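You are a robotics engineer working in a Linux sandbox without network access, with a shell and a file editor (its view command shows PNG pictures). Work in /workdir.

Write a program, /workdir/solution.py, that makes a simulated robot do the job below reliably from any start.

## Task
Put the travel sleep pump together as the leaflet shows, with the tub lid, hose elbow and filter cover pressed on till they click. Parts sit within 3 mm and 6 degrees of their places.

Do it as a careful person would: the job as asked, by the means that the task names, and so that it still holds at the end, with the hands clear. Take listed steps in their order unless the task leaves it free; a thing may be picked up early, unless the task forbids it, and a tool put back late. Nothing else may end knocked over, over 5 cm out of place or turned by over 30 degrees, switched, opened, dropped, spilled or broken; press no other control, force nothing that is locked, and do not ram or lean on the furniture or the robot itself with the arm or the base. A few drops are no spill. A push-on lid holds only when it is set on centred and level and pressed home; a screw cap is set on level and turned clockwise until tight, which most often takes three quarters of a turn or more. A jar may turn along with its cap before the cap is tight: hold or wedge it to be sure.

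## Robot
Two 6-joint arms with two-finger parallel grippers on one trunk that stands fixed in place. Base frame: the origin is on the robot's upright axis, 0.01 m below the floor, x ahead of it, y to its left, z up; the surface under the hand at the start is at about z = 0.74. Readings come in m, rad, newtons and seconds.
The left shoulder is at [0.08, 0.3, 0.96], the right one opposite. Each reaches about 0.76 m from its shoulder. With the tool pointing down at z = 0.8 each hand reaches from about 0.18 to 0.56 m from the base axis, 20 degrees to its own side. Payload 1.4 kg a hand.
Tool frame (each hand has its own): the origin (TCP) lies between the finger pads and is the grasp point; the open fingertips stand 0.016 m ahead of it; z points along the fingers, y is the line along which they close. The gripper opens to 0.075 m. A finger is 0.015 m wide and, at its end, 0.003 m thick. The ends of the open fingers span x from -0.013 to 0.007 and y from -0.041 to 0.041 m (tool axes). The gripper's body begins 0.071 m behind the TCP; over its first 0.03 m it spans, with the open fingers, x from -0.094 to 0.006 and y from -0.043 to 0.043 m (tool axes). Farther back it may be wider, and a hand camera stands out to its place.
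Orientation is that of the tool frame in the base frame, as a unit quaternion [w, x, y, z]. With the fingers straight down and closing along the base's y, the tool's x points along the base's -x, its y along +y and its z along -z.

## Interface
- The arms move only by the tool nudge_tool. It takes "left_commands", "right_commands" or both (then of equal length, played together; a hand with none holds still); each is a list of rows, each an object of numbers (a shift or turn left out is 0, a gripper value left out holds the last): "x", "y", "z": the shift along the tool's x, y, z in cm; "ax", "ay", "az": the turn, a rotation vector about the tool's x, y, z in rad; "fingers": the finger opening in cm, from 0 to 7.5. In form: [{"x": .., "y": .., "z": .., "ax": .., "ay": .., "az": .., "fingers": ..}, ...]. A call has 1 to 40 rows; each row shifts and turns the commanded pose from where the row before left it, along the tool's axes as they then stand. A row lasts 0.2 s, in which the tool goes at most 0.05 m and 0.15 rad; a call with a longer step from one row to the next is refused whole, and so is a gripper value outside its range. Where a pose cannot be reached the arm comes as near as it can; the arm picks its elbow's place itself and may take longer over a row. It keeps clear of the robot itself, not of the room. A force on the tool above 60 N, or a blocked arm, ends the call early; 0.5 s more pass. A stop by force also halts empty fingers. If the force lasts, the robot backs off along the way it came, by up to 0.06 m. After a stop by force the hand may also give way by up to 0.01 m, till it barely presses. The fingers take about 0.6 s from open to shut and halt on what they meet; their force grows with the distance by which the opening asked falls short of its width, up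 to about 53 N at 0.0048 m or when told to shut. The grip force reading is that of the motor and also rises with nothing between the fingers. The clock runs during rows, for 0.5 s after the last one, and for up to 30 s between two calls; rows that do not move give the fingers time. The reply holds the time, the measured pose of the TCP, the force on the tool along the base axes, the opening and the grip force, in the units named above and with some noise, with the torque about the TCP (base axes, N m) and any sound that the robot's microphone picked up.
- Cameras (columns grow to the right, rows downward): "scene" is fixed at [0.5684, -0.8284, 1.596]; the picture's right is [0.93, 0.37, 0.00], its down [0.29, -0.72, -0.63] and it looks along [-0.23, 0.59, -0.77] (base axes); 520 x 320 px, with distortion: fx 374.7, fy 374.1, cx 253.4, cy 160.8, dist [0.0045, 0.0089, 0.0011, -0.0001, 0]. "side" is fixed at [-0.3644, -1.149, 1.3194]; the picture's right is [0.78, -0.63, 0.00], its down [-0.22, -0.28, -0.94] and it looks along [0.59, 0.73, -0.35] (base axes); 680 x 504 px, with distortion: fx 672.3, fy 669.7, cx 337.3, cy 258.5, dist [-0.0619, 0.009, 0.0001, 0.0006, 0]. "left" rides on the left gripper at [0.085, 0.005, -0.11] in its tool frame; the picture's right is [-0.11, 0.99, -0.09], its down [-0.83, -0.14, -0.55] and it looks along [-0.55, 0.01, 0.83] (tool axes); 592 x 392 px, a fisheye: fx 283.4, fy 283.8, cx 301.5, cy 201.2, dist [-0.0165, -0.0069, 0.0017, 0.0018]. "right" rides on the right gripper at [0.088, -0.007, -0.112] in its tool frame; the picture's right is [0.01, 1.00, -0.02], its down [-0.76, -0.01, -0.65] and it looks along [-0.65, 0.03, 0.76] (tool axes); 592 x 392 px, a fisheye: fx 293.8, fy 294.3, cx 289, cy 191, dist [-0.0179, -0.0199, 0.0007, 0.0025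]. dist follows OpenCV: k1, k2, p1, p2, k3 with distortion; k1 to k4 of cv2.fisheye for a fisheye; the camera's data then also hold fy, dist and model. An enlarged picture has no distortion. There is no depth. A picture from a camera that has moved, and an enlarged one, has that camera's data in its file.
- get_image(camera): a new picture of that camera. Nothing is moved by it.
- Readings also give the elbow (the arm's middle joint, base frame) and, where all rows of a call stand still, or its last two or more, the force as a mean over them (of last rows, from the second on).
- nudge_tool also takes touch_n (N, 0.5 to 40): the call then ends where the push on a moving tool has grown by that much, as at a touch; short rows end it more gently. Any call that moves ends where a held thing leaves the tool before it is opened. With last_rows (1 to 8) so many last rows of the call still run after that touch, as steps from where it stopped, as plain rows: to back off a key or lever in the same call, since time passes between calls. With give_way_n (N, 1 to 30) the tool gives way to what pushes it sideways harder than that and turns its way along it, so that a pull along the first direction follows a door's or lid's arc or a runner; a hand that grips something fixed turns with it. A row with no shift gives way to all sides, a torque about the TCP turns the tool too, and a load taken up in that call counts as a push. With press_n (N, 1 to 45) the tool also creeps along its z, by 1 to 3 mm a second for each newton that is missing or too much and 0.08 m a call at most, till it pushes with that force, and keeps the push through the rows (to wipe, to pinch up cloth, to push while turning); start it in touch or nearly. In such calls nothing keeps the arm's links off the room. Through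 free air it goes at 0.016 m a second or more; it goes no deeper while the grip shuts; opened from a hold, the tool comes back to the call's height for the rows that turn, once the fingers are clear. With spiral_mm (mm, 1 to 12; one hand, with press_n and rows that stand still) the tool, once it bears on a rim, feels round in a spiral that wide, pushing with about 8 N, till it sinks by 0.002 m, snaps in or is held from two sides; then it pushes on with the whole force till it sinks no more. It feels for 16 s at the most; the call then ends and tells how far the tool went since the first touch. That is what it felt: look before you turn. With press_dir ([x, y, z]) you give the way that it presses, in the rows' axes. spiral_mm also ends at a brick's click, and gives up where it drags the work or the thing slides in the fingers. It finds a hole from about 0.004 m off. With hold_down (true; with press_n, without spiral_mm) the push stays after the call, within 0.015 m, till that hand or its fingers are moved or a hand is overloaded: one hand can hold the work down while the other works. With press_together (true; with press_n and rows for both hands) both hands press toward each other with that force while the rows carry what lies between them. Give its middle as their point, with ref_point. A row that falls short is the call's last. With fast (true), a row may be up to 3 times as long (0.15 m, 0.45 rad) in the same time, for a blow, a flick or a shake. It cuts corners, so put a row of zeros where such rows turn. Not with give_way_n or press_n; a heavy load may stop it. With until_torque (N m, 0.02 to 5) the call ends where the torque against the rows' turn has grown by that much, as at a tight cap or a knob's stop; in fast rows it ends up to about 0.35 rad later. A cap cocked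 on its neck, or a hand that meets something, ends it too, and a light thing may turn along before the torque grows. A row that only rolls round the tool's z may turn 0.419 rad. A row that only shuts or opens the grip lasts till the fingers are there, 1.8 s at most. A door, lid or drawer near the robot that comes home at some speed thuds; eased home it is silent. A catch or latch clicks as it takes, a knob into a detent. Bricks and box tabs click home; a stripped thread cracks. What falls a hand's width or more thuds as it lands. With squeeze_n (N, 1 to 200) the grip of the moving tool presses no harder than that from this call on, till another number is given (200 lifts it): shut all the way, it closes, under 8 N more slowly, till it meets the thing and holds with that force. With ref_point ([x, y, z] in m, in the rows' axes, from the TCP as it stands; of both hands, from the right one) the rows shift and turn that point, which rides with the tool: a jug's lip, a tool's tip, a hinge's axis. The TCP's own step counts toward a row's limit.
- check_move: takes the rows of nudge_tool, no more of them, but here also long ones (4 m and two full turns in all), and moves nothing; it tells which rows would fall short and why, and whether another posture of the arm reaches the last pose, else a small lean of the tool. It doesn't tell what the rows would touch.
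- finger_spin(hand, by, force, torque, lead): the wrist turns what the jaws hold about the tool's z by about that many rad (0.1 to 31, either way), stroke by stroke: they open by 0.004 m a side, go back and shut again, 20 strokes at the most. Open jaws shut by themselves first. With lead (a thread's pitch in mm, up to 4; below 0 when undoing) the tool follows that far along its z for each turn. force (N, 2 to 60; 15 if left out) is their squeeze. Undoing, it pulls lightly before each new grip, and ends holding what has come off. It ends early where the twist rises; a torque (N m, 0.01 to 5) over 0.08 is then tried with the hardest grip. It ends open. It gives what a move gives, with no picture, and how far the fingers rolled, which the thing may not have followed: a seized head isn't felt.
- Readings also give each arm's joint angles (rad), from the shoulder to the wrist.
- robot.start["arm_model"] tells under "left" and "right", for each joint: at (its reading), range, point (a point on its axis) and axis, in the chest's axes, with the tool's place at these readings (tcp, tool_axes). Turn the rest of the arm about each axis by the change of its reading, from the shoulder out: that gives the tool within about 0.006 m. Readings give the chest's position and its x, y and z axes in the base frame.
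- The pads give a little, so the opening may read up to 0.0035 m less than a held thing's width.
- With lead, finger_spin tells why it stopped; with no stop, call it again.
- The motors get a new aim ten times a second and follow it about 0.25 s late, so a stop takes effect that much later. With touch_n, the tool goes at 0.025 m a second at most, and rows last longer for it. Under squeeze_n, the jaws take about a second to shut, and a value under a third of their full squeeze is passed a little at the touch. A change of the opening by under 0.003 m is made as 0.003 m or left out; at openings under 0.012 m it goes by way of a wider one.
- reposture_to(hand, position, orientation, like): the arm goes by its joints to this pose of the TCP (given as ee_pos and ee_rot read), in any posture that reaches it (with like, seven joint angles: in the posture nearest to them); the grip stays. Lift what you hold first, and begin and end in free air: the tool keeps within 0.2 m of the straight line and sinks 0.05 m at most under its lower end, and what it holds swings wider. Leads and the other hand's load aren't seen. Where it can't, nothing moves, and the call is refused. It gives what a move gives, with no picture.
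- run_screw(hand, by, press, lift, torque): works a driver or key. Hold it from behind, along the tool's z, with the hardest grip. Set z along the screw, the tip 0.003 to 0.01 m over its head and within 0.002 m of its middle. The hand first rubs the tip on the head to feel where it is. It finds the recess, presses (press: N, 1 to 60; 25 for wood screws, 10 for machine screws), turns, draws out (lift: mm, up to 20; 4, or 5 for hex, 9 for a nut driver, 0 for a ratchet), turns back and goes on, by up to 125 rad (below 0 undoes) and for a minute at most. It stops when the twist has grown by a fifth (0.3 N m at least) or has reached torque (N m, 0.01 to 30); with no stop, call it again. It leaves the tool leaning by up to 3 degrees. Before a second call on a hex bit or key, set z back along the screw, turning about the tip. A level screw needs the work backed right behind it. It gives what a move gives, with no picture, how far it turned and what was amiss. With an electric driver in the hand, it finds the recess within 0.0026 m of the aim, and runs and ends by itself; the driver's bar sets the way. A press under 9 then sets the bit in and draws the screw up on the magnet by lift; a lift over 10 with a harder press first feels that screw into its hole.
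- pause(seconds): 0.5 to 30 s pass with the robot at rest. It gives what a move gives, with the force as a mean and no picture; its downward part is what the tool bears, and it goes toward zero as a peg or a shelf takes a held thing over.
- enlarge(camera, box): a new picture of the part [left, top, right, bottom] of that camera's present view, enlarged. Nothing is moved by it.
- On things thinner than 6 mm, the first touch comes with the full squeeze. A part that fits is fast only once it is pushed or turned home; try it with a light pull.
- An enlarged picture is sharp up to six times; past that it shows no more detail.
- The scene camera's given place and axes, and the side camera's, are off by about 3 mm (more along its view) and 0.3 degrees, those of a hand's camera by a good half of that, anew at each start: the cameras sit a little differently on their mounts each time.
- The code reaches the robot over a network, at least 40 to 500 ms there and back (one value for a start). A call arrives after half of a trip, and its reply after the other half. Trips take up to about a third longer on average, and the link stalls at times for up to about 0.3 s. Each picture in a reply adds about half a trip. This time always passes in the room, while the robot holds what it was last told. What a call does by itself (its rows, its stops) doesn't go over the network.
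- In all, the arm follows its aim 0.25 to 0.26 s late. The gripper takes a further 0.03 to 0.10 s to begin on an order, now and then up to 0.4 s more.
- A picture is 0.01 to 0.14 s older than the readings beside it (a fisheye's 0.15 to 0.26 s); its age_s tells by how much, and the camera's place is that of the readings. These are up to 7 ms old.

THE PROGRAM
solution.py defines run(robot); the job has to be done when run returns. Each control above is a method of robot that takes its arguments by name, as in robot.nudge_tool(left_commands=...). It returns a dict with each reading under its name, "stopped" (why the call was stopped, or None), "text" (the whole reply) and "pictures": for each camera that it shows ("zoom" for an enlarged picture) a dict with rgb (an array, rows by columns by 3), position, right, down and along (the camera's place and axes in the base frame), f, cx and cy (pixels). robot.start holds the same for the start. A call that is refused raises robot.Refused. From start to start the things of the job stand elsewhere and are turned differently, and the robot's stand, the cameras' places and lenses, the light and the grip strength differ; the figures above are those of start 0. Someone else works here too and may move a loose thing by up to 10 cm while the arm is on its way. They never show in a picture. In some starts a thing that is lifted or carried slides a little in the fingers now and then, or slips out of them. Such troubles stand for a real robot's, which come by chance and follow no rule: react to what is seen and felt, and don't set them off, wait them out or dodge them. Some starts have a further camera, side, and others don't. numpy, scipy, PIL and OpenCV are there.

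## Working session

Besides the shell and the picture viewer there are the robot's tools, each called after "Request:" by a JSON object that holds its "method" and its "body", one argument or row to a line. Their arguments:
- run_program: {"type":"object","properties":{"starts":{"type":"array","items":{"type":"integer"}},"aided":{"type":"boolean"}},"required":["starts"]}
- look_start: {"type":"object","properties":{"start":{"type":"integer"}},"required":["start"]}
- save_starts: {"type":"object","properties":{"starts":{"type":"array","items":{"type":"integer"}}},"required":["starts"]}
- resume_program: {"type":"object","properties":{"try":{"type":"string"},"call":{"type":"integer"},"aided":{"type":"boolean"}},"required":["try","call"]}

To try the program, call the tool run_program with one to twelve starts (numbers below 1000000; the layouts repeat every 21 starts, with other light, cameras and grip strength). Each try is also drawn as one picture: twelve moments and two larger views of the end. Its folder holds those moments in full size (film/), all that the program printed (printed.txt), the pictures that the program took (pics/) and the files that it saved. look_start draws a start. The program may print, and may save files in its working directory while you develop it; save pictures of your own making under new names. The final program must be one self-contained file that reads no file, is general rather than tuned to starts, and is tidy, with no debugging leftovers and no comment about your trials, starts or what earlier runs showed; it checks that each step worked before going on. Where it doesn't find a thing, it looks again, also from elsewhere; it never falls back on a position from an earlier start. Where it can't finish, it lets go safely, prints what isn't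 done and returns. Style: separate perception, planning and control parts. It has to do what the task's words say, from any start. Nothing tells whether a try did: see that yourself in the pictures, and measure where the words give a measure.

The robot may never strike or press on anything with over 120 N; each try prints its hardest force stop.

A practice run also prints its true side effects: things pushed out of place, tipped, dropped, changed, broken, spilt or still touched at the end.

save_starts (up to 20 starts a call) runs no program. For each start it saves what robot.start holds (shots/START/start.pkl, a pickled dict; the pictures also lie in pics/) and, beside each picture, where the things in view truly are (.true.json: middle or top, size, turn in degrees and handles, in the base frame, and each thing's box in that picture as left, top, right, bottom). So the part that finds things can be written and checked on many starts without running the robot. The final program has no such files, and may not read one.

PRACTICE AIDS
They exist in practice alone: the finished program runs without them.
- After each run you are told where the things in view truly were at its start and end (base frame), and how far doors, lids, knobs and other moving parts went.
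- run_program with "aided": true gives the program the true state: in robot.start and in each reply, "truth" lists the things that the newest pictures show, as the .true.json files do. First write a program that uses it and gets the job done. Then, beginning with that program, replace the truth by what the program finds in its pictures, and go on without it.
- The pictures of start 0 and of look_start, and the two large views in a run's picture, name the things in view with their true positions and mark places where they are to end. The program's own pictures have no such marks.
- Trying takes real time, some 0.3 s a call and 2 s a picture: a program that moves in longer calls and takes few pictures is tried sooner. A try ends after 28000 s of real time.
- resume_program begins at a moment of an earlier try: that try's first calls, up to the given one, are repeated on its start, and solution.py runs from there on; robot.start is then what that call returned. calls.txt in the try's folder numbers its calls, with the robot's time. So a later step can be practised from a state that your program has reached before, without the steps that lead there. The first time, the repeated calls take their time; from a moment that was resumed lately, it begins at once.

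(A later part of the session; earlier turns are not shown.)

```bash
cd /workdir; cat src/e_things.py src/f_fit.py
```

```text
from d_shape import *  # build: drop

FRONT, BACK, SIDEWAYS = turns(0, math.pi / 2), turns(0, -math.pi / 2), turns(2, math.pi / 2)
BAY, HOLDER, KNOB = (66, 0, 0), (-45, 32, 0), (-10, -35, 0)
OVER_PUMP = 94 * MM
LOOSE, TIGHT, CLICKS = range(3)


def pump_shape():
    """x runs to the tub's bay, y to the pump's back, and z up from the table."""
    shape = Shape().solid((104, 67.4), rounded(0, 16, 2, 2), (-2.2, 0, 0), 12.4, DARK, crease=0, weight=0.6)
    shape.block((100, 66), (0, 15))
    body = (-42, 0, 0)
    shape.solid((65, 68), rounded(16, 82, 4.3, 4.3), body, 14, crease=0, weight=0.7)
    shape.block((64.5, 57), (16, 81), body).block((54, 67.5), (16, 81), body).block((61, 64), (16, 82), body)
    shape.mark((28, 17), (-70, -35, 82.5), tone=DARK).mark((25.1, 14.05), (-70, -35, 82.5), tone=BRIGHT)
    shape.solid((13.9, 13.9), chamfered(82, 89, 0, 1.5), KNOB, 13.9, DARK, crease=0).post(13.9, (82, 89), KNOB)
    shape.solid((25.4, 14.3), chamfered(82, 94), HOLDER, tone=DARK, crease=0.3).block((25.4, 14.3), (82, 93.5), HOLDER)
    shape.solid((37.6, 64.6), chamfered(16, 40), BAY, crease=0.7).walls((37.6, 64.6), (29.4, 56.4), (14, 37), BAY)
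    shape.walls((37.6, 64.6), (32.4, 59.4), (14, 40), BAY)
    shape.mark((29.4, 56.4), (66, 0, 37), tone=DARK, weight=0.7).mark((26, 26), (66, 0, 16.3), 26, BRIGHT)
    for vent in range(-6, 7, 2):
        shape.mark((1, 9), (6 * vent - 43, -68.1, 35), tone=DARK, weight=0.4, axes=FRONT)
    return shape.finish()


def tub_shape():
    shape = Shape(PALE, 0.6).solid((29, 56), chamfered(0.5, 60), crease=0.8).walls((29, 56), (26, 53), (0, 60))
    shape.mark((26, 53), (0, 0, 60)).mark((26, 53), (0, 0, 4), weight=0.4).block((28, 55), (0, 4))
    for side, axes in ((-1, FRONT), (1, BACK)):
        shape.mark((18, 0.6), (0, 56.1 * side, 45), tone=DARK, axes=axes).block((2, 5.8), (4, 39), (24 * side, 0, 0))
    return shape.finish()


def slab_shape(half, height, chamfer, colour):
    shape = Shape(colour).solid(half, chamfered(0, height, chamfer, chamfer), crease=0.4)
    return shape.block(half, (0.2, height - 0.2)).finish()


def seal_shape():
    shape = Shape(BLUE).solid((29, 56), rounded(4, 9, 1.3, 1.3), radius=1, crease=0)
    shape.walls((28.8, 55.8), (22, 49), (4, 9)).walls((25.6, 52.6), (22, 49), (0, 8))
    return shape.mark((22, 49), (0, 0, 8.5), weight=0.8).mark((22, 49), (0, 0, 0.3), weight=0.8).finish()


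def lid_shape():
    shape = Shape(BLACK).solid((29, 56), rounded(4.7, 16.2, 2, 2), radius=5, tone=DARK, crease=0)
    shape.solid((21.6, 48.6), chamfered(0, 4.7), tone=DARK, crease=0, weight=0.2)
    shape.block((28, 55), (4.7, 16.2)).block((21.6, 48.6), (0, 5))
    shape.solid((15, 15), chamfered(16.2, 30), radius=15, crease=0.8).post(15, (16.2, 28.5))
    return shape.mark((11.2, 11.2), (0, 0, 29), 11.2, DARK).finish()


def elbow_shape():
    """The plug points down and the spout along y."""
    shape = Shape(PALE).solid((11, 11), chamfered(0, 14, 1.5), radius=11, crease=0.3).post(11, (1, 14))
    shape.solid((13.5, 13.5), chamfered(14, 46, 1, 4), radius=13.5, crease=0.4).post(13.5, (15, 43))
    shape.solid((11, 11), chamfered(0, 34, 0, 1), (0, 0, 31), 11, crease=0.3, axes=BACK)
    shape.post(11, (0, 33), (0, 0, 31), BACK).block((7, 7), (40, 46))
    return shape.mark((9.1, 9.1), (0, 34, 31), 9.1, DARK, axes=BACK).finish()


def pleated_shape():
    shape = slab_shape((22, 3), 30, 0.8, PAPER)
    for (side, axes), pleat in itertools.product(((-1, FRONT), (1, BACK)), (-18, -6, 6, 18)):
        shape.mark((0.5, 12), (pleat, 3 * side, 15), tone=DARK, weight=0.4, axes=axes)
    return shape


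def cover_shape():
    shape = Shape(BLACK).solid((29, 18), rounded(0, 34, 1.35, 1.35), radius=1.35, tone=DARK, crease=0)
    for slot in range(-4, 5):
        shape.mark((1.06, 11), (5 * slot, 0, 34), tone=DARK, weight=0.4)
    return shape.block((28.8, 17.8), (0, 34)).finish()


def board_shape(fixtures):
    """A parts board with its rails and clips, each given as (middle, half size, height, corner radius)."""
    shape = Shape(WOOD).solid((100, 130), chamfered(0, 8), radius=10).block((97, 127), (0, 6))
    for middle, half, height, radius in fixtures:
        shape.solid(half, chamfered(8, height), (*middle, 0), radius).block(half, (0, height - 2), (*middle, 0))
    return shape.finish()


def leaflet_shape():
    """A sheet that leans back on a stand from its lower edge, toward x."""
    lean = turns(1, 30 * DEG)
    shape = Shape().solid((1, 210), chamfered(0, 303), axes=lean)
    return shape.block((50, 210), (0, 303), 49 * lean[:, 0], lean).finish()


class Grip:
    """Two opposite patches that the pads can take. They lie across y of `axes` and reach `half` along its x and z."""

    def __init__(self, at, axes, width, half, penalty=0.0):
        self.at, self.axes, self.penalty = np.array(at) * MM, axes, penalty
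        self.width, self.half = width * MM, np.array(half) * MM


def resting_poses(shape, symmetries):
    """The ways in which a shape can lie on a table: (rotation, height of its origin, how steady it is)."""
    points = np.unique(shape.ends.reshape(-1, 3).round(5), axis=0)
    hull = spatial.ConvexHull(points)
    weight_at = shape.middle * (0.4, 0.4, 1)
    rests = []
    for *normal, offset in np.unique(hull.equations.round(4), axis=0):
        rotation = Rotation.align_vectors([-UP], [normal])[0].as_matrix()
        turned, centre = points @ rotation.T, rotation @ weight_at
        footprint = cv2.convexHull((turned[turned[:, 2] < offset + 0.3 * MM, :2] / MM).astype(np.float32))
        steadiness = cv2.pointPolygonTest(footprint, tuple(centre[:2] / MM), True) * MM / (centre[2] - offset)
        rests.append((rotation, -offset, steadiness))
    kept = []
    for rest in sorted(rests, key=lambda rest: (rest[0][2, 2] < 0.999, -rest[2])):
        if rest[2] > 0.02 and all(np.max(rest[0][2] @ symmetries[:, :3, :3] @ other[0][2]) < 0.9 for other in kept):
            kept.append(rest)
    return kept


class Part:
    """A part and how it goes onto the pump; lengths are given in millimetres.

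    seat: where its origin ends up on the pump. heights: how far above that it may first touch something,
    is within its guides, and may be let go. pushes: (spot, finger opening) for pushing it home.
    flips: the axes about which half a turn leaves it as it was. twist: a turn about the upright with
    which it enters more easily. square: it looks the same when it stands on its side."""

    def __init__(self, name, shape, seat, heights, grips, pushes, fit=LOOSE, flips=(2,), squeeze=25, twist=0.0,
                 square=False):
        self.name, self.shape, self.grips, self.squeeze, self.twist = name, shape, grips, squeeze, twist
        self.tight, self.clicks = fit != LOOSE, fit == CLICKS
        self.seat = np.array(seat) * MM
        self.lead, self.guided, self.short = np.array(heights) * MM
        self.hover = max(self.lead + 20 * MM, OVER_PUMP - self.seat[2])
        self.pushes = [(np.array(spot) * MM, opening * MM) for spot, opening in pushes]
        self.symmetries = np.array([np.eye(4)] + [pose(shape.middle, turns(axis, math.pi)) @ pose(-shape.middle)
                                                  for axis in flips])
        self.quarter_turn = pose(shape.middle, turns(1, math.pi / 2 * square)) @ pose(-shape.middle)
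        self.rests = resting_poses(shape, np.vstack([self.symmetries, self.symmetries @ self.quarter_turn]))
        self.rolls = any(grip.half[0] == 0 for grip in grips)
        self.topples = any(rotation[2, 2] > 0.9 and steadiness < 0.4 for rotation, _, steadiness in self.rests)


def rim_grips(half, thickness, height, half_height):
    """Grips on each of a frame's four sides."""
    grips = []
    for side in (1, -1):
        grips += [Grip((side * (half[0] - thickness / 2), 0, height), SIDEWAYS, thickness, (30, half_height)),
                  Grip((0, side * (half[1] - thickness / 2), height), np.eye(3), thickness, (18, half_height))]
    return grips


def slab_grips(half, height, edge_penalty):
    middle = (0, 0, height / 2)
    return [Grip(middle, np.eye(3), 2 * half[1], (half[0] - 1, height / 2 - 1)),
            Grip(middle, SIDEWAYS, 2 * half[0], (half[1] - 1, height / 2 - 1), edge_penalty)] * 2 + [
            Grip(middle, FRONT, height, (half[0] / 2, half[1] - 1), edge_penalty)]


def elbow_grips():
    grips = [Grip((0, 10.25, 31), np.eye(3), 47.5, (0, 10))] * 3
    grips += [Grip((0, 0, 29), turns(2, angle * DEG), 27, (0, 13)) for angle in range(45, 136, 15)]
    return grips + [Grip((0, 24, 31), turns(1, angle * DEG) @ FRONT, 22, (0, 8), 0.5) for angle in (0, 90)]


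PUMP, LEAFLET = "pump", "leaflet"
PARTS = [
    Part("water tub", tub_shape(), (66, 0, 16), (24, 18, 6),
         [Grip((0, 0, 48), SIDEWAYS, 58, (30, 12)), *rim_grips((29, 56), 3, 48, 12)],
         [((27.5, 0, 60), 0)]),
    Part("baffle", slab_shape((25.5, 1.75), 51, 0.8, GREY), (66, 0, 20), (56, 30, 22), slab_grips((25.6, 1.75), 51, 0.5),
         [((0, 0, 51), 0)], flips=(0, 1, 2), squeeze=45, twist=30 * DEG, square=True),
    Part("tub seal", seal_shape(), (66, 0, 72.3), (4, 4.5, 3), rim_grips((29, 56), 7, 6.5, 2.5),
         [((0, 0, 9), 49), ((0, 52.5, 8), 0)]),
    Part("tub lid", lid_shape(), (66, 0, 77.5), (5, 4.5, 1),
         [Grip((0, 0, 10.5), SIDEWAYS, 58, (20, 4.5))] * 4
         + [Grip((0, 0, 23), turns(2, angle * DEG), 30, (0, 7), 0.3) for angle in range(0, 180, 15)],
         [((0, 0, 16.2), 40)], CLICKS),
    Part("hose elbow", elbow_shape(), (66, 0, 93.7), (14, 10, 3), elbow_grips(),
         [((0, 0, 46), 0)], CLICKS, flips=()),
    Part("pleated filter", pleated_shape(), (-45, 24.1, 82), (12, 11, 6), slab_grips((22, 3), 30, 0),
         [((0, 0, 30), 0)], TIGHT, flips=(0, 1, 2)),
    Part("coarse filter", slab_shape((22, 5.5), 30, 1, GREEN), (-45, 37.4, 82), (12, 11, 6), slab_grips((22, 5.5), 30, 0),
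         [((0, 0, 30), 0)], TIGHT, flips=(0, 1, 2)),
    Part("filter cover", cover_shape(), (-45, 32, 82.6), (30, 8, 5),
         [Grip((0, 0, 17), np.eye(3), 36, (27, 16)), Grip((0, 0, 17), SIDEWAYS, 58, (16, 16), 0.1)],
         [((0, 0, 34), 0)], CLICKS),
]
BOARDS = {
    "tub board": board_shape([((48, 32), (37, 4), 20, 0), ((48, 100), (37, 4), 20, 0),
                              ((-48, -26), (37, 4), 16, 0), ((-48, -96), (37, 4), 16, 0),
                              ((-75, 70), (3, 6), 22, 0), ((-24, 70), (3, 6), 22, 0)]),
    "filter board": board_shape([((45, 60), (16, 16), 18, 16), ((23, -30), (3, 10), 18, 0), ((67, -30), (3, 10), 18, 0),
                                 ((23, -88), (3, 7), 18, 0), ((67, -88), (3, 7), 18, 0)]),
}
SHAPES = {PUMP: pump_shape(), LEAFLET: leaflet_shape(), **BOARDS, **{part.name: part.shape for part in PARTS}}
STANDING_FLAT = (PUMP, LEAFLET, *BOARDS)

# The hand in its tool frame, in millimetres. A section is (z, least x, most x, least y, most y); for
# a finger, y counts outward from its pad.
FINGER = [(16, -6, 6.5, 0, 3), (-13, -27, 7, 0, 8), (-40, -48, 7, 0, 18), (-57, -75, 7, 0, 24),
          (-64, -100, 7, 0, 26), (-80, -100, 7, 0, 26)]
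FINGER_GRAIN = (5, 10, 16, 20, 28)
PALM = [(-66, -97, 7, -45, 45), (-101, -97, 7, -45, 45)]
WRIST = [(-101, -74, -14, -30, 30), (-198, -74, -14, -30, 30)]
ARM_LINKS = [[(0, -45, 45, -45, 45), (300, -45, 45, -45, 45)], [(-40, -90, 40, -40, 40), (270, -40, 35, -40, 40)],
             [(-35, -95, 35, -36, 36), (100, -95, 35, -32, 32)]]
WIDEST = 75 * MM
TIP_CORNERS = np.array([[-5.5, 0, 16], [6, 0, 16]]) * MM


def fingertip_shape(opening):
    """The outline of both fingertips as the hand's own camera sees it."""
    outline_points = np.array([(6.3, 13.2, -26.3), (6.1, 7.67, -12.7), (6.6, 2.44, 14.3), (5.6, 1.84, 14.8),
                               (5.6, 0.2, 14.8), (-4.3, 0.05, 14.8), (-16.7, 0.07, 1.7), (-39.7, 1.1, -28.3)])
    outward = np.array([(0, 1, 0), (0, 1, 0), (0, 1, 1), (0, 0, 1), (0, -1, 1), (0, -1, 0), (0, -1, 0)], float)
    shape = Shape()
    for mirror in ((1, 1, 1), (1, -1, 1)):
        shape.line((outline_points + (0, opening / MM / 2, 0)) * mirror, outward * mirror, (1, 0, 0), DARK)
    return shape.finish()


class Loft:
    """The convex block between two sections, as half spaces and as points on its skin."""

    def __init__(self, sections, grain, frame=np.eye(4), side=0):
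        corners = np.array([[[(x, y * (side or 1), z) for y in spans[2:]] for x in spans[:2]]
                            for z, *spans in sections])
        corners = apply(frame, corners * MM)
        self.side = side
        self.planes = []
        for axis, end in itertools.product(range(3), range(2)):
            face = corners.take(end, axis)
            normal = unit(np.cross(face[1, 1] - face[0, 0], face[1, 0] - face[0, 1]))
            normal *= np.sign(normal @ (face.mean(axis=(0, 1)) - corners.mean(axis=(0, 1, 2))))
            self.planes.append([*normal, (face @ normal).max()])
        shares = [np.linspace(0, 1, 1 + math.ceil(np.linalg.norm(np.diff(corners, axis=axis), axis=-1).mean()
                                                  / (grain * MM))) for axis in range(3)]
        grid = np.einsum("ai,bj,ck,ijkd->abcd", *[np.column_stack([1 - share, share]) for share in shares], corners)
        skin = np.ones(grid.shape[:3], bool)
        skin[1:-1, 1:-1, 1:-1] = False
        self.points = grid[skin]


class Bulk:
    """The room that an arm takes up, and how far each point of its skin should stay from other things."""

    def __init__(self, mount):
        back = apply(mount, (0, 0, -15 * MM))
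        reach = np.array([-44, 0, -125]) * MM - back
        across = unit(np.cross(reach, UP))
        stalk = pose(back, np.column_stack([across, np.cross(unit(reach), across), unit(reach)]))
        lofts = [Loft(FINGER[index:index + 2], grain, side=side)
                 for side in (1, -1) for index, grain in enumerate(FINGER_GRAIN)]
        lofts += [Loft(PALM, 22), Loft(WRIST, 30), Loft([(-27, -12, 12, -12, 12), (-2, -12, 12, -12, 12)], 13, mount),
                  Loft([(0, -6, 6, -6, 6), (np.linalg.norm(reach) / MM, -6, 6, -6, 6)], 20, stalk)]
        self.links = [Loft(sections, 50) for sections in ARM_LINKS]
        self.planes = np.array([loft.planes for loft in lofts])
        self.plane_travel = self.planes[..., 1:2] * np.array([[[0, 0, 0, loft.side / 2]] for loft in lofts])
        self.points = np.vstack([loft.points for loft in lofts])
        self.point_travel = np.vstack([np.tile([0, loft.side / 2, 0], (len(loft.points), 1)) for loft in lofts])
        spread_out = self.points + self.point_travel * WIDEST
        self.outermost = spread_out[spatial.ConvexHull(spread_out).vertices]
        self.allowance = np.concatenate([MM + 0.04 * np.linalg.norm(self.points - (0, 0, 16 * MM), axis=1),
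                                         np.full(sum(len(link.points) for link in self.links[1:]), 15 * MM)])

    def skin(self, tools, links, openings):
        hand = self.points + self.point_travel * np.reshape(openings, (-1, 1, 1))
        return np.concatenate([apply(tools, hand)] + [apply(links[:, index], self.links[index].points)
                                                      for index in (1, 2)], axis=1)

    def blocks(self, tool, links, opening):
        return np.vstack([carry_planes(tool, self.planes + self.plane_travel * opening),
                          [carry_planes(frame, np.array(link.planes)) for frame, link in zip(links, self.links)]])
from e_things import *  # build: drop


def spread(shift, angle):
    """The covariance of a small motion (three shifts, three turns) with these deviations."""
    return np.diag(np.concatenate([np.broadcast_to(shift, 3), np.broadcast_to(angle, 3)]) ** 2)


def surprise(motion, doubt):
    return motion @ np.linalg.solve(doubt, motion)


class Body:
    """A shape at a size and a pose. Small motions of a body turn about its pivot, in outer axes."""

    def __init__(self, shape, scale, frame):
        self.shape, self.scale, self.pose = shape, scale, frame

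    def at(self, frame):
        return Body(self.shape, self.scale, frame)

    def pivot(self):
        return apply(self.pose, self.shape.middle * self.scale)

    def points(self):
        return apply(self.pose, self.shape.points * self.scale)

    def blocks(self):
        return carry_planes(self.pose, self.shape.blocks * (1, 1, 1, self.scale))

    def moved(self, motion):
        return self.at(small_motion(motion, self.pivot()) @ self.pose)


def small_motion(motion, pivot):
    rotation = turn(motion[3:])
    return pose(pivot + motion[:3] - rotation @ pivot, rotation)


class Contour:
    """Evenly spread points on those edges of a body that a picture should show."""

    def __init__(self, picture, body, blocks, count, cropped=True):
        shape = body.shape
        eye = picture.pose[:3, 3]
        sight = unit(apply(inverse(body.pose), eye) / body.scale - shape.ends[:, 0])
        least = np.where(shape.faces[:, 1:].any(axis=2), 0, 0.25)      # marks run together when seen at a graze
        facing = (np.einsum("nfk,nk->nf", shape.faces, sight) > least).sum(axis=1)
        weights = np.where(facing == 1, shape.weights[:, 0], np.where(facing == 2, shape.weights[:, 1], 0))
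        edges = np.flatnonzero(weights if weights.any() else weights + 1)
        ends = apply(body.pose, shape.ends[edges] * body.scale)
        along = ends[:, 1] - ends[:, 0]
        lengths = np.linalg.norm(np.cross(along, unit(ends[:, 0] - eye)), axis=1) + 1e-9
        totals = np.cumsum(lengths)
        stations = (np.arange(count) + 0.5) * totals[-1] / count
        index = np.searchsorted(totals, stations)
        shares = (totals[index] - stations) / lengths[index]
        points = ends[index, 1] - along[index] * shares[:, None]
        pixels = picture.project(points)
        shown = np.all((pixels > 3) & (pixels < picture.size - 4), axis=1) | (not cropped)
        shown[shown] = ~hidden(eye, points[shown], np.vstack([body.blocks(), blocks]))
        index, self.shares = index[shown], shares[shown]
        self.edges, self.points, self.pixels = edges[index], points[shown], pixels[shown]
        self.weights = weights[self.edges]
        self.tones = np.where(facing[self.edges] == 1, shape.tones[self.edges], 0)
        self.tangents = unit(picture.project(self.points + 1e-4 * unit(along[index])) - self.pixels)
        self.normals = self.tangents[:, ::-1] * (1, -1)
        outward = picture.project(self.points + 1e-4 * shape.outward[self.edges] @ body.pose[:3, :3].T) - self.pixels
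        self.normals *= np.where((outward * self.normals).sum(axis=1) < 0, -1, 1)[:, None]
        local = apply(inverse(picture.pose), self.points)
        across = self.normals * picture.focal / local[:, 2:]
        self.pulls = np.column_stack([across, -(across * local[:, :2]).sum(axis=1) / local[:, 2]]) @ picture.pose[:3, :3].T
        self.zoom = np.linalg.norm(self.pulls, axis=1)
        self.pulls /= self.zoom[:, None]
        self.spacing, self.contrast = totals[-1] / count, shape.contrast

    def rates(self, pivot):
        """How far each point goes across its edge, in metres as seen, for a small motion."""
        return np.hstack([self.pulls, np.cross(self.points - pivot, self.pulls)])

    def profiles(self, picture, reach, steps):
        """The strength (0 to 1) of edges in the picture at even steps across each point, and the steps."""
        offsets = np.linspace(-reach, reach, steps)
        step = offsets[1] - offsets[0]
        if not len(self.points):
            return np.zeros((0, steps), np.float32), offsets
        slopes, floor = picture.slopes(step * np.median(self.zoom))
        centres = self.pixels[:, None] + (self.normals * self.zoom[:, None])[:, None] * offsets[:, None]
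        change = 0
        for along in np.linspace(-0.4, 0.4, 5) * min(self.spacing, 4 * MM):
            places = (centres + (self.tangents * (along * self.zoom)[:, None])[:, None]).astype(np.float32)
            for axis in (0, 1):
                change = change + (cv2.remap(slopes[axis], places, None, cv2.INTER_LINEAR)
                                   * self.normals[:, axis, None, None].astype(np.float32) / 5)
        power = np.linalg.norm(change, axis=2)
        power[change[..., 0] * self.tones[:, None] > 0.5 * power] *= 0.15
        return power / (floor * self.contrast), offsets

    def peaks(self, picture, reach, keep=5):
        """Offsets and strengths (0 to 1) of the clearest edges near each point."""
        power, offsets = self.profiles(picture, reach, 41)
        before, here, after = power[:, :-2], power[:, 1:-1], power[:, 2:]
        heights = np.where((here >= before) & (here > after), here, 0)
        between = 0.5 * (before - after) / np.minimum(before - 2 * here + after, -1e-6)
        places = offsets[1:-1] + np.clip(between, -0.5, 0.5) * (offsets[1] - offsets[0])
        best = np.argsort(-heights, axis=1)[:, :keep]
        heights = np.take_along_axis(heights, best, axis=1)
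        strengths = heights ** 2 / (heights ** 2 + 2.0) * (0.6 + 0.4 * heights / (heights[:, :1] + 1e-6))
        return np.take_along_axis(places, best, axis=1), strengths


class Evidence:
    """Edges found near the contours of bodies that move as one, linear in that motion."""

    def __init__(self, views, pivot, reach, count):
        self.contours = [Contour(picture, body, blocks, count) for picture, body, blocks in views]
        found = [contour.peaks(view[0], reach) for contour, view in zip(self.contours, views)]
        self.places = np.vstack([places for places, _ in found]).astype(np.float32)
        self.strengths = np.vstack([strengths for _, strengths in found]).astype(np.float32)
        self.rates = np.vstack([contour.rates(pivot) for contour in self.contours])
        self.weights = np.concatenate([contour.weights for contour in self.contours])
        self.noise = np.hypot(0.12 * MM, 0.5 / np.concatenate([contour.zoom for contour in self.contours]))

    def _matches(self, motions, width):
        misses = self.places - (motions @ self.rates.T).astype(np.float32)[..., None]
        widths = np.maximum(width, 1.5 * self.noise).astype(np.float32)[:, None]
        return misses, self.strengths * np.exp(-0.5 * np.minimum((misses / widths) ** 2, 60)), widths[:, 0]

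    def support(self, motions, width):
        """The share of the contour that lies on edges after each of these motions."""
        return self._matches(motions, width)[1].max(axis=-1) @ self.weights / max(self.weights.sum(), 1e-9)

    def all_round(self, motion, width):
        """Above 0 where most of the contour lies on edges in each direction, and not only along one."""
        normals = np.vstack([contour.normals for contour in self.contours])
        gains = self.weights * (self._matches(motion, width)[1].max(axis=-1) - 0.5) / max(self.weights.sum(), 1e-9)
        return 2 * np.linalg.eigvalsh((normals.T * gains) @ normals)[0]

    def improve(self, motions, width, prior, prior_information):
        """One robust least-squares step for each motion; also gives the information in the edges."""
        misses, matches, widths = self._matches(motions, width)
        matches = matches * self.strengths
        shares = matches / (matches.sum(axis=-1, keepdims=True) + 0.15)
        worth = self.weights / widths ** 2 * min(1.0, 60 * len(self.contours) / max(len(widths), 1))
        information = (self.rates.T * (shares.sum(axis=-1) * worth)[:, None]) @ self.rates
        pull = ((shares * misses).sum(axis=-1) * worth) @ self.rates + (prior - motions) @ prior_information
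        return motions + np.linalg.solve(information + prior_information, pull[..., None])[..., 0], information


class Fit:
    """The motion that lays bodies onto their edges in the pictures.

    `views` holds (picture, body, blocks that may hide it); `doubt` is the covariance of the motion."""

    def __init__(self, views, doubt, pivot=None, count=260):
        self.pivot = views[0][1].pivot() if pivot is None else pivot
        prior_information = np.linalg.inv(doubt)
        rates = np.vstack([Contour(*view, 60).rates(self.pivot) for view in views] + [np.zeros((1, 6))])
        reach = np.clip(2.5 * np.sqrt(np.percentile(((rates @ doubt) * rates).sum(axis=1), 90)), 2 * MM, 20 * MM)
        random = np.random.default_rng(0)
        total = np.zeros(6)
        scatter = doubt
        while True:
            self.motion = small_motion(total, self.pivot)
            self.evidence = Evidence([(picture, body.at(self.motion @ body.pose), blocks)
                                      for picture, body, blocks in views], self.pivot + total[:3], reach, count)
            tries = random.standard_normal((int(reach / MM * 60), 6)) @ np.linalg.cholesky(scatter).T
            tries = tries[np.argsort(-self.evidence.support(tries, reach / 8))[:len(tries) // 25]]
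            tries[-1] = 0
            for width in reach / np.array([6, 8, 10, 14, 18, 18]):
                tries, information = self.evidence.improve(tries, width, -total, prior_information)
            supports = self.evidence.support(tries, reach / 18)
            surprises = (((tries + total) @ prior_information) * (tries + total)).sum(axis=1)
            best = np.argmax(supports - 0.002 * surprises)
            total = total + tries[best]
            if reach <= 1.5 * MM:
                break
            reach = max(reach / 3, 1.5 * MM)
            rates = self.evidence.rates
            scatter = np.linalg.inv(prior_information + rates.T @ rates / (len(rates) + 1) / (reach / 8) ** 2)
        self.vector = total
        self.motion = small_motion(total, self.pivot)
        self.information = information[best]
        self.support = float(self.evidence.support(tries[best], 0.3 * MM))
        self.all_round = self.evidence.all_round(tries[best], 0.3 * MM)
        self.shown = len(self.evidence.weights) / (count * len(views))
        self.body = views[0][1].at(self.motion @ views[0][1].pose)
```

```bash
cd /workdir; cat src/g_world.py src/h_eyes.py
```

```text
from f_fit import *  # build: drop


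class Frame:
    """A rigid frame with an uncertain pose in its parent; its six numbers are a small motion about `middle`."""

    size = 6

    def __init__(self, parent, anchor, middle=np.zeros(3)):
        self.parent, self.anchor, self.middle = parent, anchor, middle

    def local(self, change):
        return small_motion(change, apply(self.anchor, self.middle)) @ self.anchor

    def absorb(self, change):
        self.anchor = self.local(change)

    def pose(self):
        return self.parent.pose() @ self.anchor if self.parent else self.anchor


class Arm:
    """An arm's readings, and the errors that lie between them and where the tool truly is."""

    OFFSETS, SAG, BASE, WOBBLE = (slice(start, start + 6) for start in range(0, 24, 6))
    WOBBLE_SPREAD = np.array([1.5 * MM] * 3 + [0.35 * DEG] * 3)
    SPREAD = np.array([0.015, 0.015, 0.015, 0.055, 0.04, 0.05, 1e-4, 0.02, 0.025, 0.06, 0.08, 1e-4,
                       0.003, 0.003, 0.003, 0.004, 0.004, 0.003, *WOBBLE_SPREAD])
    USUAL = np.array([0, -0.012, 0.006, 0, 0, 0, 0, -0.022, -0.004, -0.06] + [0] * 14)
    WEIGHT_AT = np.array([-0.04, 0, -0.1])
    TRUEST_AT = np.array([0, 0.07, 1.7, 1.38, 0, 0])    # the posture at which the offsets leave the TCP in place
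    MOST_CORRECTION = 0.16                              # rad of the elbow that may go into keeping it there
    size, parent = len(SPREAD), None

    def __init__(self, name, start):
        self.name = name
        self.kinematics = Kinematics(start["arm_model"][name], np.array(start["chest position"]))
        self.errors = self.USUAL.copy()
        self.truest_levers = self.kinematics.levers(self.TRUEST_AT, np.zeros(3))
        self.posture = self.home = self.kinematics.solve(self.read_tool(start))
        self.opening = start[name + "_opening"]
        self.mount = inverse(self.read_tool(start)) @ Picture(start["pictures"][name]).pose
        self.bulk = Bulk(self.mount)

    def read_tool(self, reply):
        rotation = Rotation.from_quat(np.roll(reply[self.name + "_ee_rot"], -1))
        return pose(reply[self.name + "_ee_pos"], rotation.as_matrix())

    def _slack(self, postures, errors):
        return errors[self.OFFSETS] + errors[self.SAG] * self.kinematics.levers(postures, self.WEIGHT_AT)[..., 2]

    def _correction(self, errors):
        """The shift that makes up for the joints' offsets at the TCP."""
        return errors[self.BASE][:3] - errors[self.OFFSETS] @ self.truest_levers

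    def _share_made(self, stretch, bends):
        """How much of a correction that stretches the arm by so much is made: a straight elbow can make none."""
        most = self.MOST_CORRECTION * self.kinematics.span / 2 * np.sin(bends / 2)
        return np.clip(most / (np.abs(stretch) + 1e-9), 0, 1)[..., None]

    def _tilt(self, errors):
        return small_motion(errors[self.BASE] * (0, 0, 0, 1, 1, 1), self.kinematics.foot)

    def tools(self, postures, change=0):
        """The true poses of the tool at these readings."""
        errors = self.errors + change
        true, correction = postures + self._slack(postures, errors), self._correction(errors)
        tools = self.kinematics.forward(true)
        share = self._share_made(unit(self.kinematics.reach(true)) @ correction, self.kinematics.bend(true))
        return self._tilt(errors) @ shifted(tools, share * correction) @ small_motion(errors[self.WOBBLE], np.zeros(3))

    def frames(self, postures):
        """The true poses of the tool and of the links at these readings."""
        tools = self.tools(postures)
        return tools, self.kinematics.links(self.kinematics.solve(tools))

    def solve(self, tools):
        """The readings at which the tool truly has these poses, and their margins (below 0: out of reach)."""
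        kinematics, errors, correction = self.kinematics, self.errors, self._correction(self.errors)
        tools = inverse(self._tilt(errors)) @ tools @ inverse(small_motion(errors[self.WOBBLE], np.zeros(3)))
        rough = kinematics.solve(tools)
        reach = kinematics.reach(rough) + (tools - kinematics.forward(rough))[..., :3, 3]
        stretch, half = unit(reach) @ correction, self.MOST_CORRECTION / 2
        cosine = np.minimum(np.linalg.norm(reach, axis=-1) / kinematics.span * math.cos(half), 1)
        share = self._share_made(stretch, 2 * (np.arccos(cosine) + np.sign(stretch) * half))
        true = kinematics.solve(shifted(tools, -share * correction))
        postures = true - self._slack(true - errors[self.OFFSETS], errors)
        return postures, np.minimum(kinematics.margin(postures), kinematics.margin(true) + 0.05)

    def local(self, change):
        return self.tools(self.posture, change)

    def absorb(self, change):
        self.errors = self.errors + change

    def pose(self):
        return self.local(0)

    def blocks(self, posture=None):
        return self.bulk.blocks(*self.frames(self.posture if posture is None else posture), self.opening)

    def skin(self, postures, openings):
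        return self.bulk.skin(*self.frames(postures), openings)

    def room_to_itself(self, postures):
        """How much nearer the hand may come to its own upper arm."""
        tools = inverse(self.kinematics.links(postures)[:, 0]) @ self.kinematics.forward(postures)
        planes = np.array(self.bulk.links[0].planes)
        return (apply(tools, self.bulk.outermost) @ planes[:, :3].T - planes[:, 3]).max(axis=2).min(axis=1) - 10 * MM


class World:
    """What is believed of the arms, the cameras and the things: a Kalman filter over all their errors.

    The first number of the state is the size of the things against their nominal one."""

    def __init__(self, start):
        self.scale = 1.0
        self.covariance = np.array([[0.05 ** 2]])
        self.spans = {}
        self.arms = {hand: Arm(hand, start) for hand in HANDS}
        self.cameras, self.things = {}, {}
        for arm in self.arms.values():
            self._enrol(arm, np.diag(arm.SPREAD ** 2))
        for name, data in start["pictures"].items():
            arm = self.arms.get(name)
            self.cameras[name] = Frame(arm, arm.mount if arm else Picture(data).pose)
            self._enrol(self.cameras[name], spread(2.5 * MM, 0.2 * DEG) if arm else spread(4 * MM, 0.35 * DEG))
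        self.table_sides = 0.0, 0.0

    def _enrol(self, frame, doubt):
        if frame not in self.spans:
            self.spans[frame] = slice(len(self.covariance), len(self.covariance) + frame.size)
            self.covariance = np.pad(self.covariance, (0, frame.size))
        span = self.spans[frame]
        self.covariance[span], self.covariance[:, span] = 0, 0
        self.covariance[span, span] = doubt

    def put(self, name, frame, doubt, parent=None):
        """Takes a thing to be at this pose from now on, riding on the parent; the doubt is in the parent's axes."""
        thing = self.things.setdefault(name, Frame(None, frame, SHAPES[name].middle * self.size_of(name)))
        thing.parent, thing.anchor = parent, inverse(parent.pose()) @ frame if parent else frame
        self._enrol(thing, doubt)

    def forget(self, name):
        self.things.pop(name, None)

    def loosen(self, name, doubt):
        span = self.spans[self.things[name]]
        self.covariance[span, span] += doubt

    def size_of(self, name):
        return 1.0 if name == LEAFLET else self.scale

    def body(self, name):
        return Body(SHAPES[name], self.size_of(name), self.things[name].pose())

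    def other(self, arm):
        return next(other for other in self.arms.values() if other is not arm)

    def held_by(self, arm):
        return next((name for name, thing in self.things.items() if thing.parent is arm), None)

    def holder(self, name):
        return next((arm for arm in self.arms.values() if self.held_by(arm) == name), None)

    def is_loose(self, name):
        return name in self.things and not self.things[name].parent

    def table_height(self):
        return self.things[PUMP].pose()[2, 3]

    def free_sides(self):
        """Two values of y between which no wall stands, since things lay there or the arms began there."""
        sides = [thing.pose()[1, 3] + side * (0.45 if name == PUMP else 0.16)
                 for name, thing in self.things.items() if not thing.parent for side in (1, -1)]
        self.table_sides = low, high = min(*sides, *self.table_sides), max(*sides, *self.table_sides)
        arms = np.concatenate([arm.skin(arm.home[None], WIDEST)[0, :, 1] for arm in self.arms.values()])
        return min(low, arms.min() - 18 * MM), max(high, arms.max() + 18 * MM)

    def seats(self, part):
        return self.things[PUMP].pose() @ poses((part.seat + part.symmetries[:, :3, 3]) * self.scale,
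                                                part.symmetries[:, :3, :3])

    def nearest_seat(self, part, frame):
        return min(self.seats(part), key=lambda seat: gap(seat, frame)[1])

    def move_arm(self, arm, posture):
        """A new reading. The part of the arm's error that no model explains fades as the joints travel."""
        kept = math.exp(-np.abs(posture - arm.posture).sum() / 0.8)
        arm.posture = posture
        arm.errors[arm.WOBBLE] *= kept
        wobble = np.arange(len(self.covariance))[self.spans[arm]][arm.WOBBLE]
        self.covariance[wobble] *= kept
        self.covariance[:, wobble] *= kept
        self.covariance[wobble, wobble] += (1 - kept ** 2) * arm.WOBBLE_SPREAD ** 2

    def rates(self, frame, pivot):
        """The small motion of a frame, about the pivot, for a change in each number of the state."""
        rates = np.zeros((6, len(self.covariance)))
        while frame:
            outer = frame.parent.pose() if frame.parent else np.eye(4)
            back = inverse(frame.pose())
            for column, change in enumerate(np.eye(frame.size) * 1e-5, self.spans[frame].start):
                motion = (outer @ frame.local(change) @ back - np.eye(4)) / 1e-5
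                rates[:, column] = [*apply(motion, pivot), motion[2, 1], motion[0, 2], motion[1, 0]]
            frame = frame.parent
        return rates

    def seen_rates(self, name, camera):
        """The same for a thing as a camera sees it: a larger thing looks like a nearer one."""
        pivot, eye = self.body(name).pivot(), self.cameras[camera]
        rates = self.rates(self.things[name], pivot) - self.rates(eye, pivot)
        rates[:3, 0] = (eye.pose() - self.things[name].pose())[:3, 3] / self.scale * (name != LEAFLET)
        return rates

    def doubt(self, rates):
        return rates @ self.covariance @ rates.T

    def learn(self, rates, motion, noise, keep_doubt=False):
        gain = np.linalg.solve(self.doubt(rates) + noise, rates @ self.covariance).T
        change = gain @ motion
        if not keep_doubt:
            rest = np.eye(len(change)) - gain @ rates
            self.covariance = rest @ self.covariance @ rest.T + gain @ noise @ gain.T
        self.scale += change[0]
        for frame, span in self.spans.items():
            frame.absorb(change[span])
from g_world import *  # build: drop

NO_BLOCKS = np.zeros((0, 6, 4))
LEAST_SUPPORT = 0.5     # the share of a thing's contour that has to lie on edges for it to count as seen
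CLEAR_SUPPORT = 0.68    # a fit with less may confirm a belief, but not shift it
LEAST_SHOWN = 0.2
MOST_SURPRISE = 40      # in squared standard deviations


class Eyes:
    """Takes pictures and lets the world learn from what they show."""

    def __init__(self, robot, world):
        self.robot, self.world = robot, world
        self.lenses = {camera: Picture(data) for camera, data in robot.start["pictures"].items()}
        self.casts = {camera: lens.colour_cast() for camera, lens in self.lenses.items()}

    def take(self, camera, box=None):
        if box is None:
            picture = Picture(self.robot.get_image(camera=camera)["pictures"][camera])
        else:
            picture = Picture(self.robot.enlarge(camera=camera, box=[float(side) for side in box])["pictures"]["zoom"])
        if camera in HANDS:
            arm = self.world.arms[camera]
            self.world.move_arm(arm, arm.kinematics.solve(picture.pose @ inverse(arm.mount)))
        picture.camera, picture.cast, picture.pose = camera, self.casts[camera], self.world.cameras[camera].pose()
        picture.screens = np.vstack([arm.blocks() for arm in self.world.arms.values()])
        return picture

    def lens(self, camera):
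        self.lenses[camera].pose = self.world.cameras[camera].pose()
        return self.lenses[camera]

    def close_up(self, camera, points, border):
        """An enlarged picture of these points with a border around them."""
        lens = self.lens(camera)
        pixels = np.clip(lens.project(points), 0, lens.size)
        low, high = pixels.min(axis=0), pixels.max(axis=0)
        border = border * lens.focal[0] / np.linalg.norm(points.mean(axis=0) - lens.pose[:3, 3])
        half = np.minimum(np.maximum((high - low) / 2 + border, lens.size / 12), (190, lens.size[1] / 2))
        middle = np.clip((low + high) / 2, half, lens.size - half)
        return self.take(camera, [*(middle - half), *(middle + half)])

    def blocks(self, without=None):
        """The bulk of all that may hide a thing."""
        return np.vstack([arm.blocks() for arm in self.world.arms.values()]
                         + [self.world.body(name).blocks() for name, thing in self.world.things.items()
                            if name != without])

    def share_in_view(self, camera, name):
        return len(Contour(self.lens(camera), self.world.body(name), self.blocks(name), 100).points) / 100

    def _learn(self, fit, doubt, rates, eye, radius):
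        """Hands a fit to the filter, unless it is too weak or too far from what was expected."""
        if fit.shown < LEAST_SHOWN or fit.support < LEAST_SUPPORT:
            return False
        if fit.support + 3 * min(fit.all_round, 0.05) < CLEAR_SUPPORT and np.linalg.norm(fit.vector[:3]) > 1.5 * MM:
            return False
        information = fit.information + np.linalg.inv(spread(0.1, 1))
        motion = np.linalg.solve(information, (fit.information + np.linalg.inv(doubt)) @ fit.vector)
        sight = np.pad(fit.pivot - eye, (0, 3))
        noise = (np.linalg.inv(information) + np.outer(sight, sight) * (0.15 * MM / radius) ** 2
                 + spread(0.15 * MM + 0.0003 * np.linalg.norm(sight), 0.25 * MM / radius))
        if surprise(motion, self.world.doubt(rates) + noise) > MOST_SURPRISE:
            return False
        self.world.learn(rates, motion, noise)
        return True

    def measure(self, picture, name, doubt=None):
        """Fits a thing to a picture; tells whether it was seen where it should be."""
        picture.pose = self.world.cameras[picture.camera].pose()
        body, rates = self.world.body(name), self.world.seen_rates(name, picture.camera)
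        if doubt is None:
            doubt = 2 * self.world.doubt(rates) + spread(0.7 * MM, 0.5 * DEG)
        fit = Fit([(picture, body, self.blocks(name))], doubt)
        return self._learn(fit, doubt, rates, picture.pose[:3, 3], body.shape.radius)

    def look_at(self, name, cameras):
        """Measures a thing with those of the cameras that face it. Tells whether any saw it; None if none could."""
        seen = []
        for camera in cameras:
            if camera in self.lenses and self.share_in_view(camera, name) > LEAST_SHOWN:
                seen.append(self.measure(self.close_up(camera, self.world.body(name).points(), 20 * MM), name))
        return any(seen) if seen else None

    def find_own_fingers(self, hand):
        """Measures how the hand's camera truly sits, by where it sees the fingertips."""
        arm, camera = self.world.arms[hand], self.world.cameras[hand]
        shape = fingertip_shape(arm.opening)
        picture = self.close_up(hand, apply(arm.pose(), shape.points), 8 * MM)
        picture.pose = camera.pose()
        pivot = arm.pose()[:3, 3]
        rates = self.world.rates(arm, pivot) - self.world.rates(camera, pivot)
        doubt = 2 * self.world.doubt(rates)
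        fit = Fit([(picture, Body(shape, 1.0, arm.pose()), NO_BLOCKS)], doubt, pivot)
        return self._learn(fit, doubt, rates, picture.pose[:3, 3], shape.radius)
```

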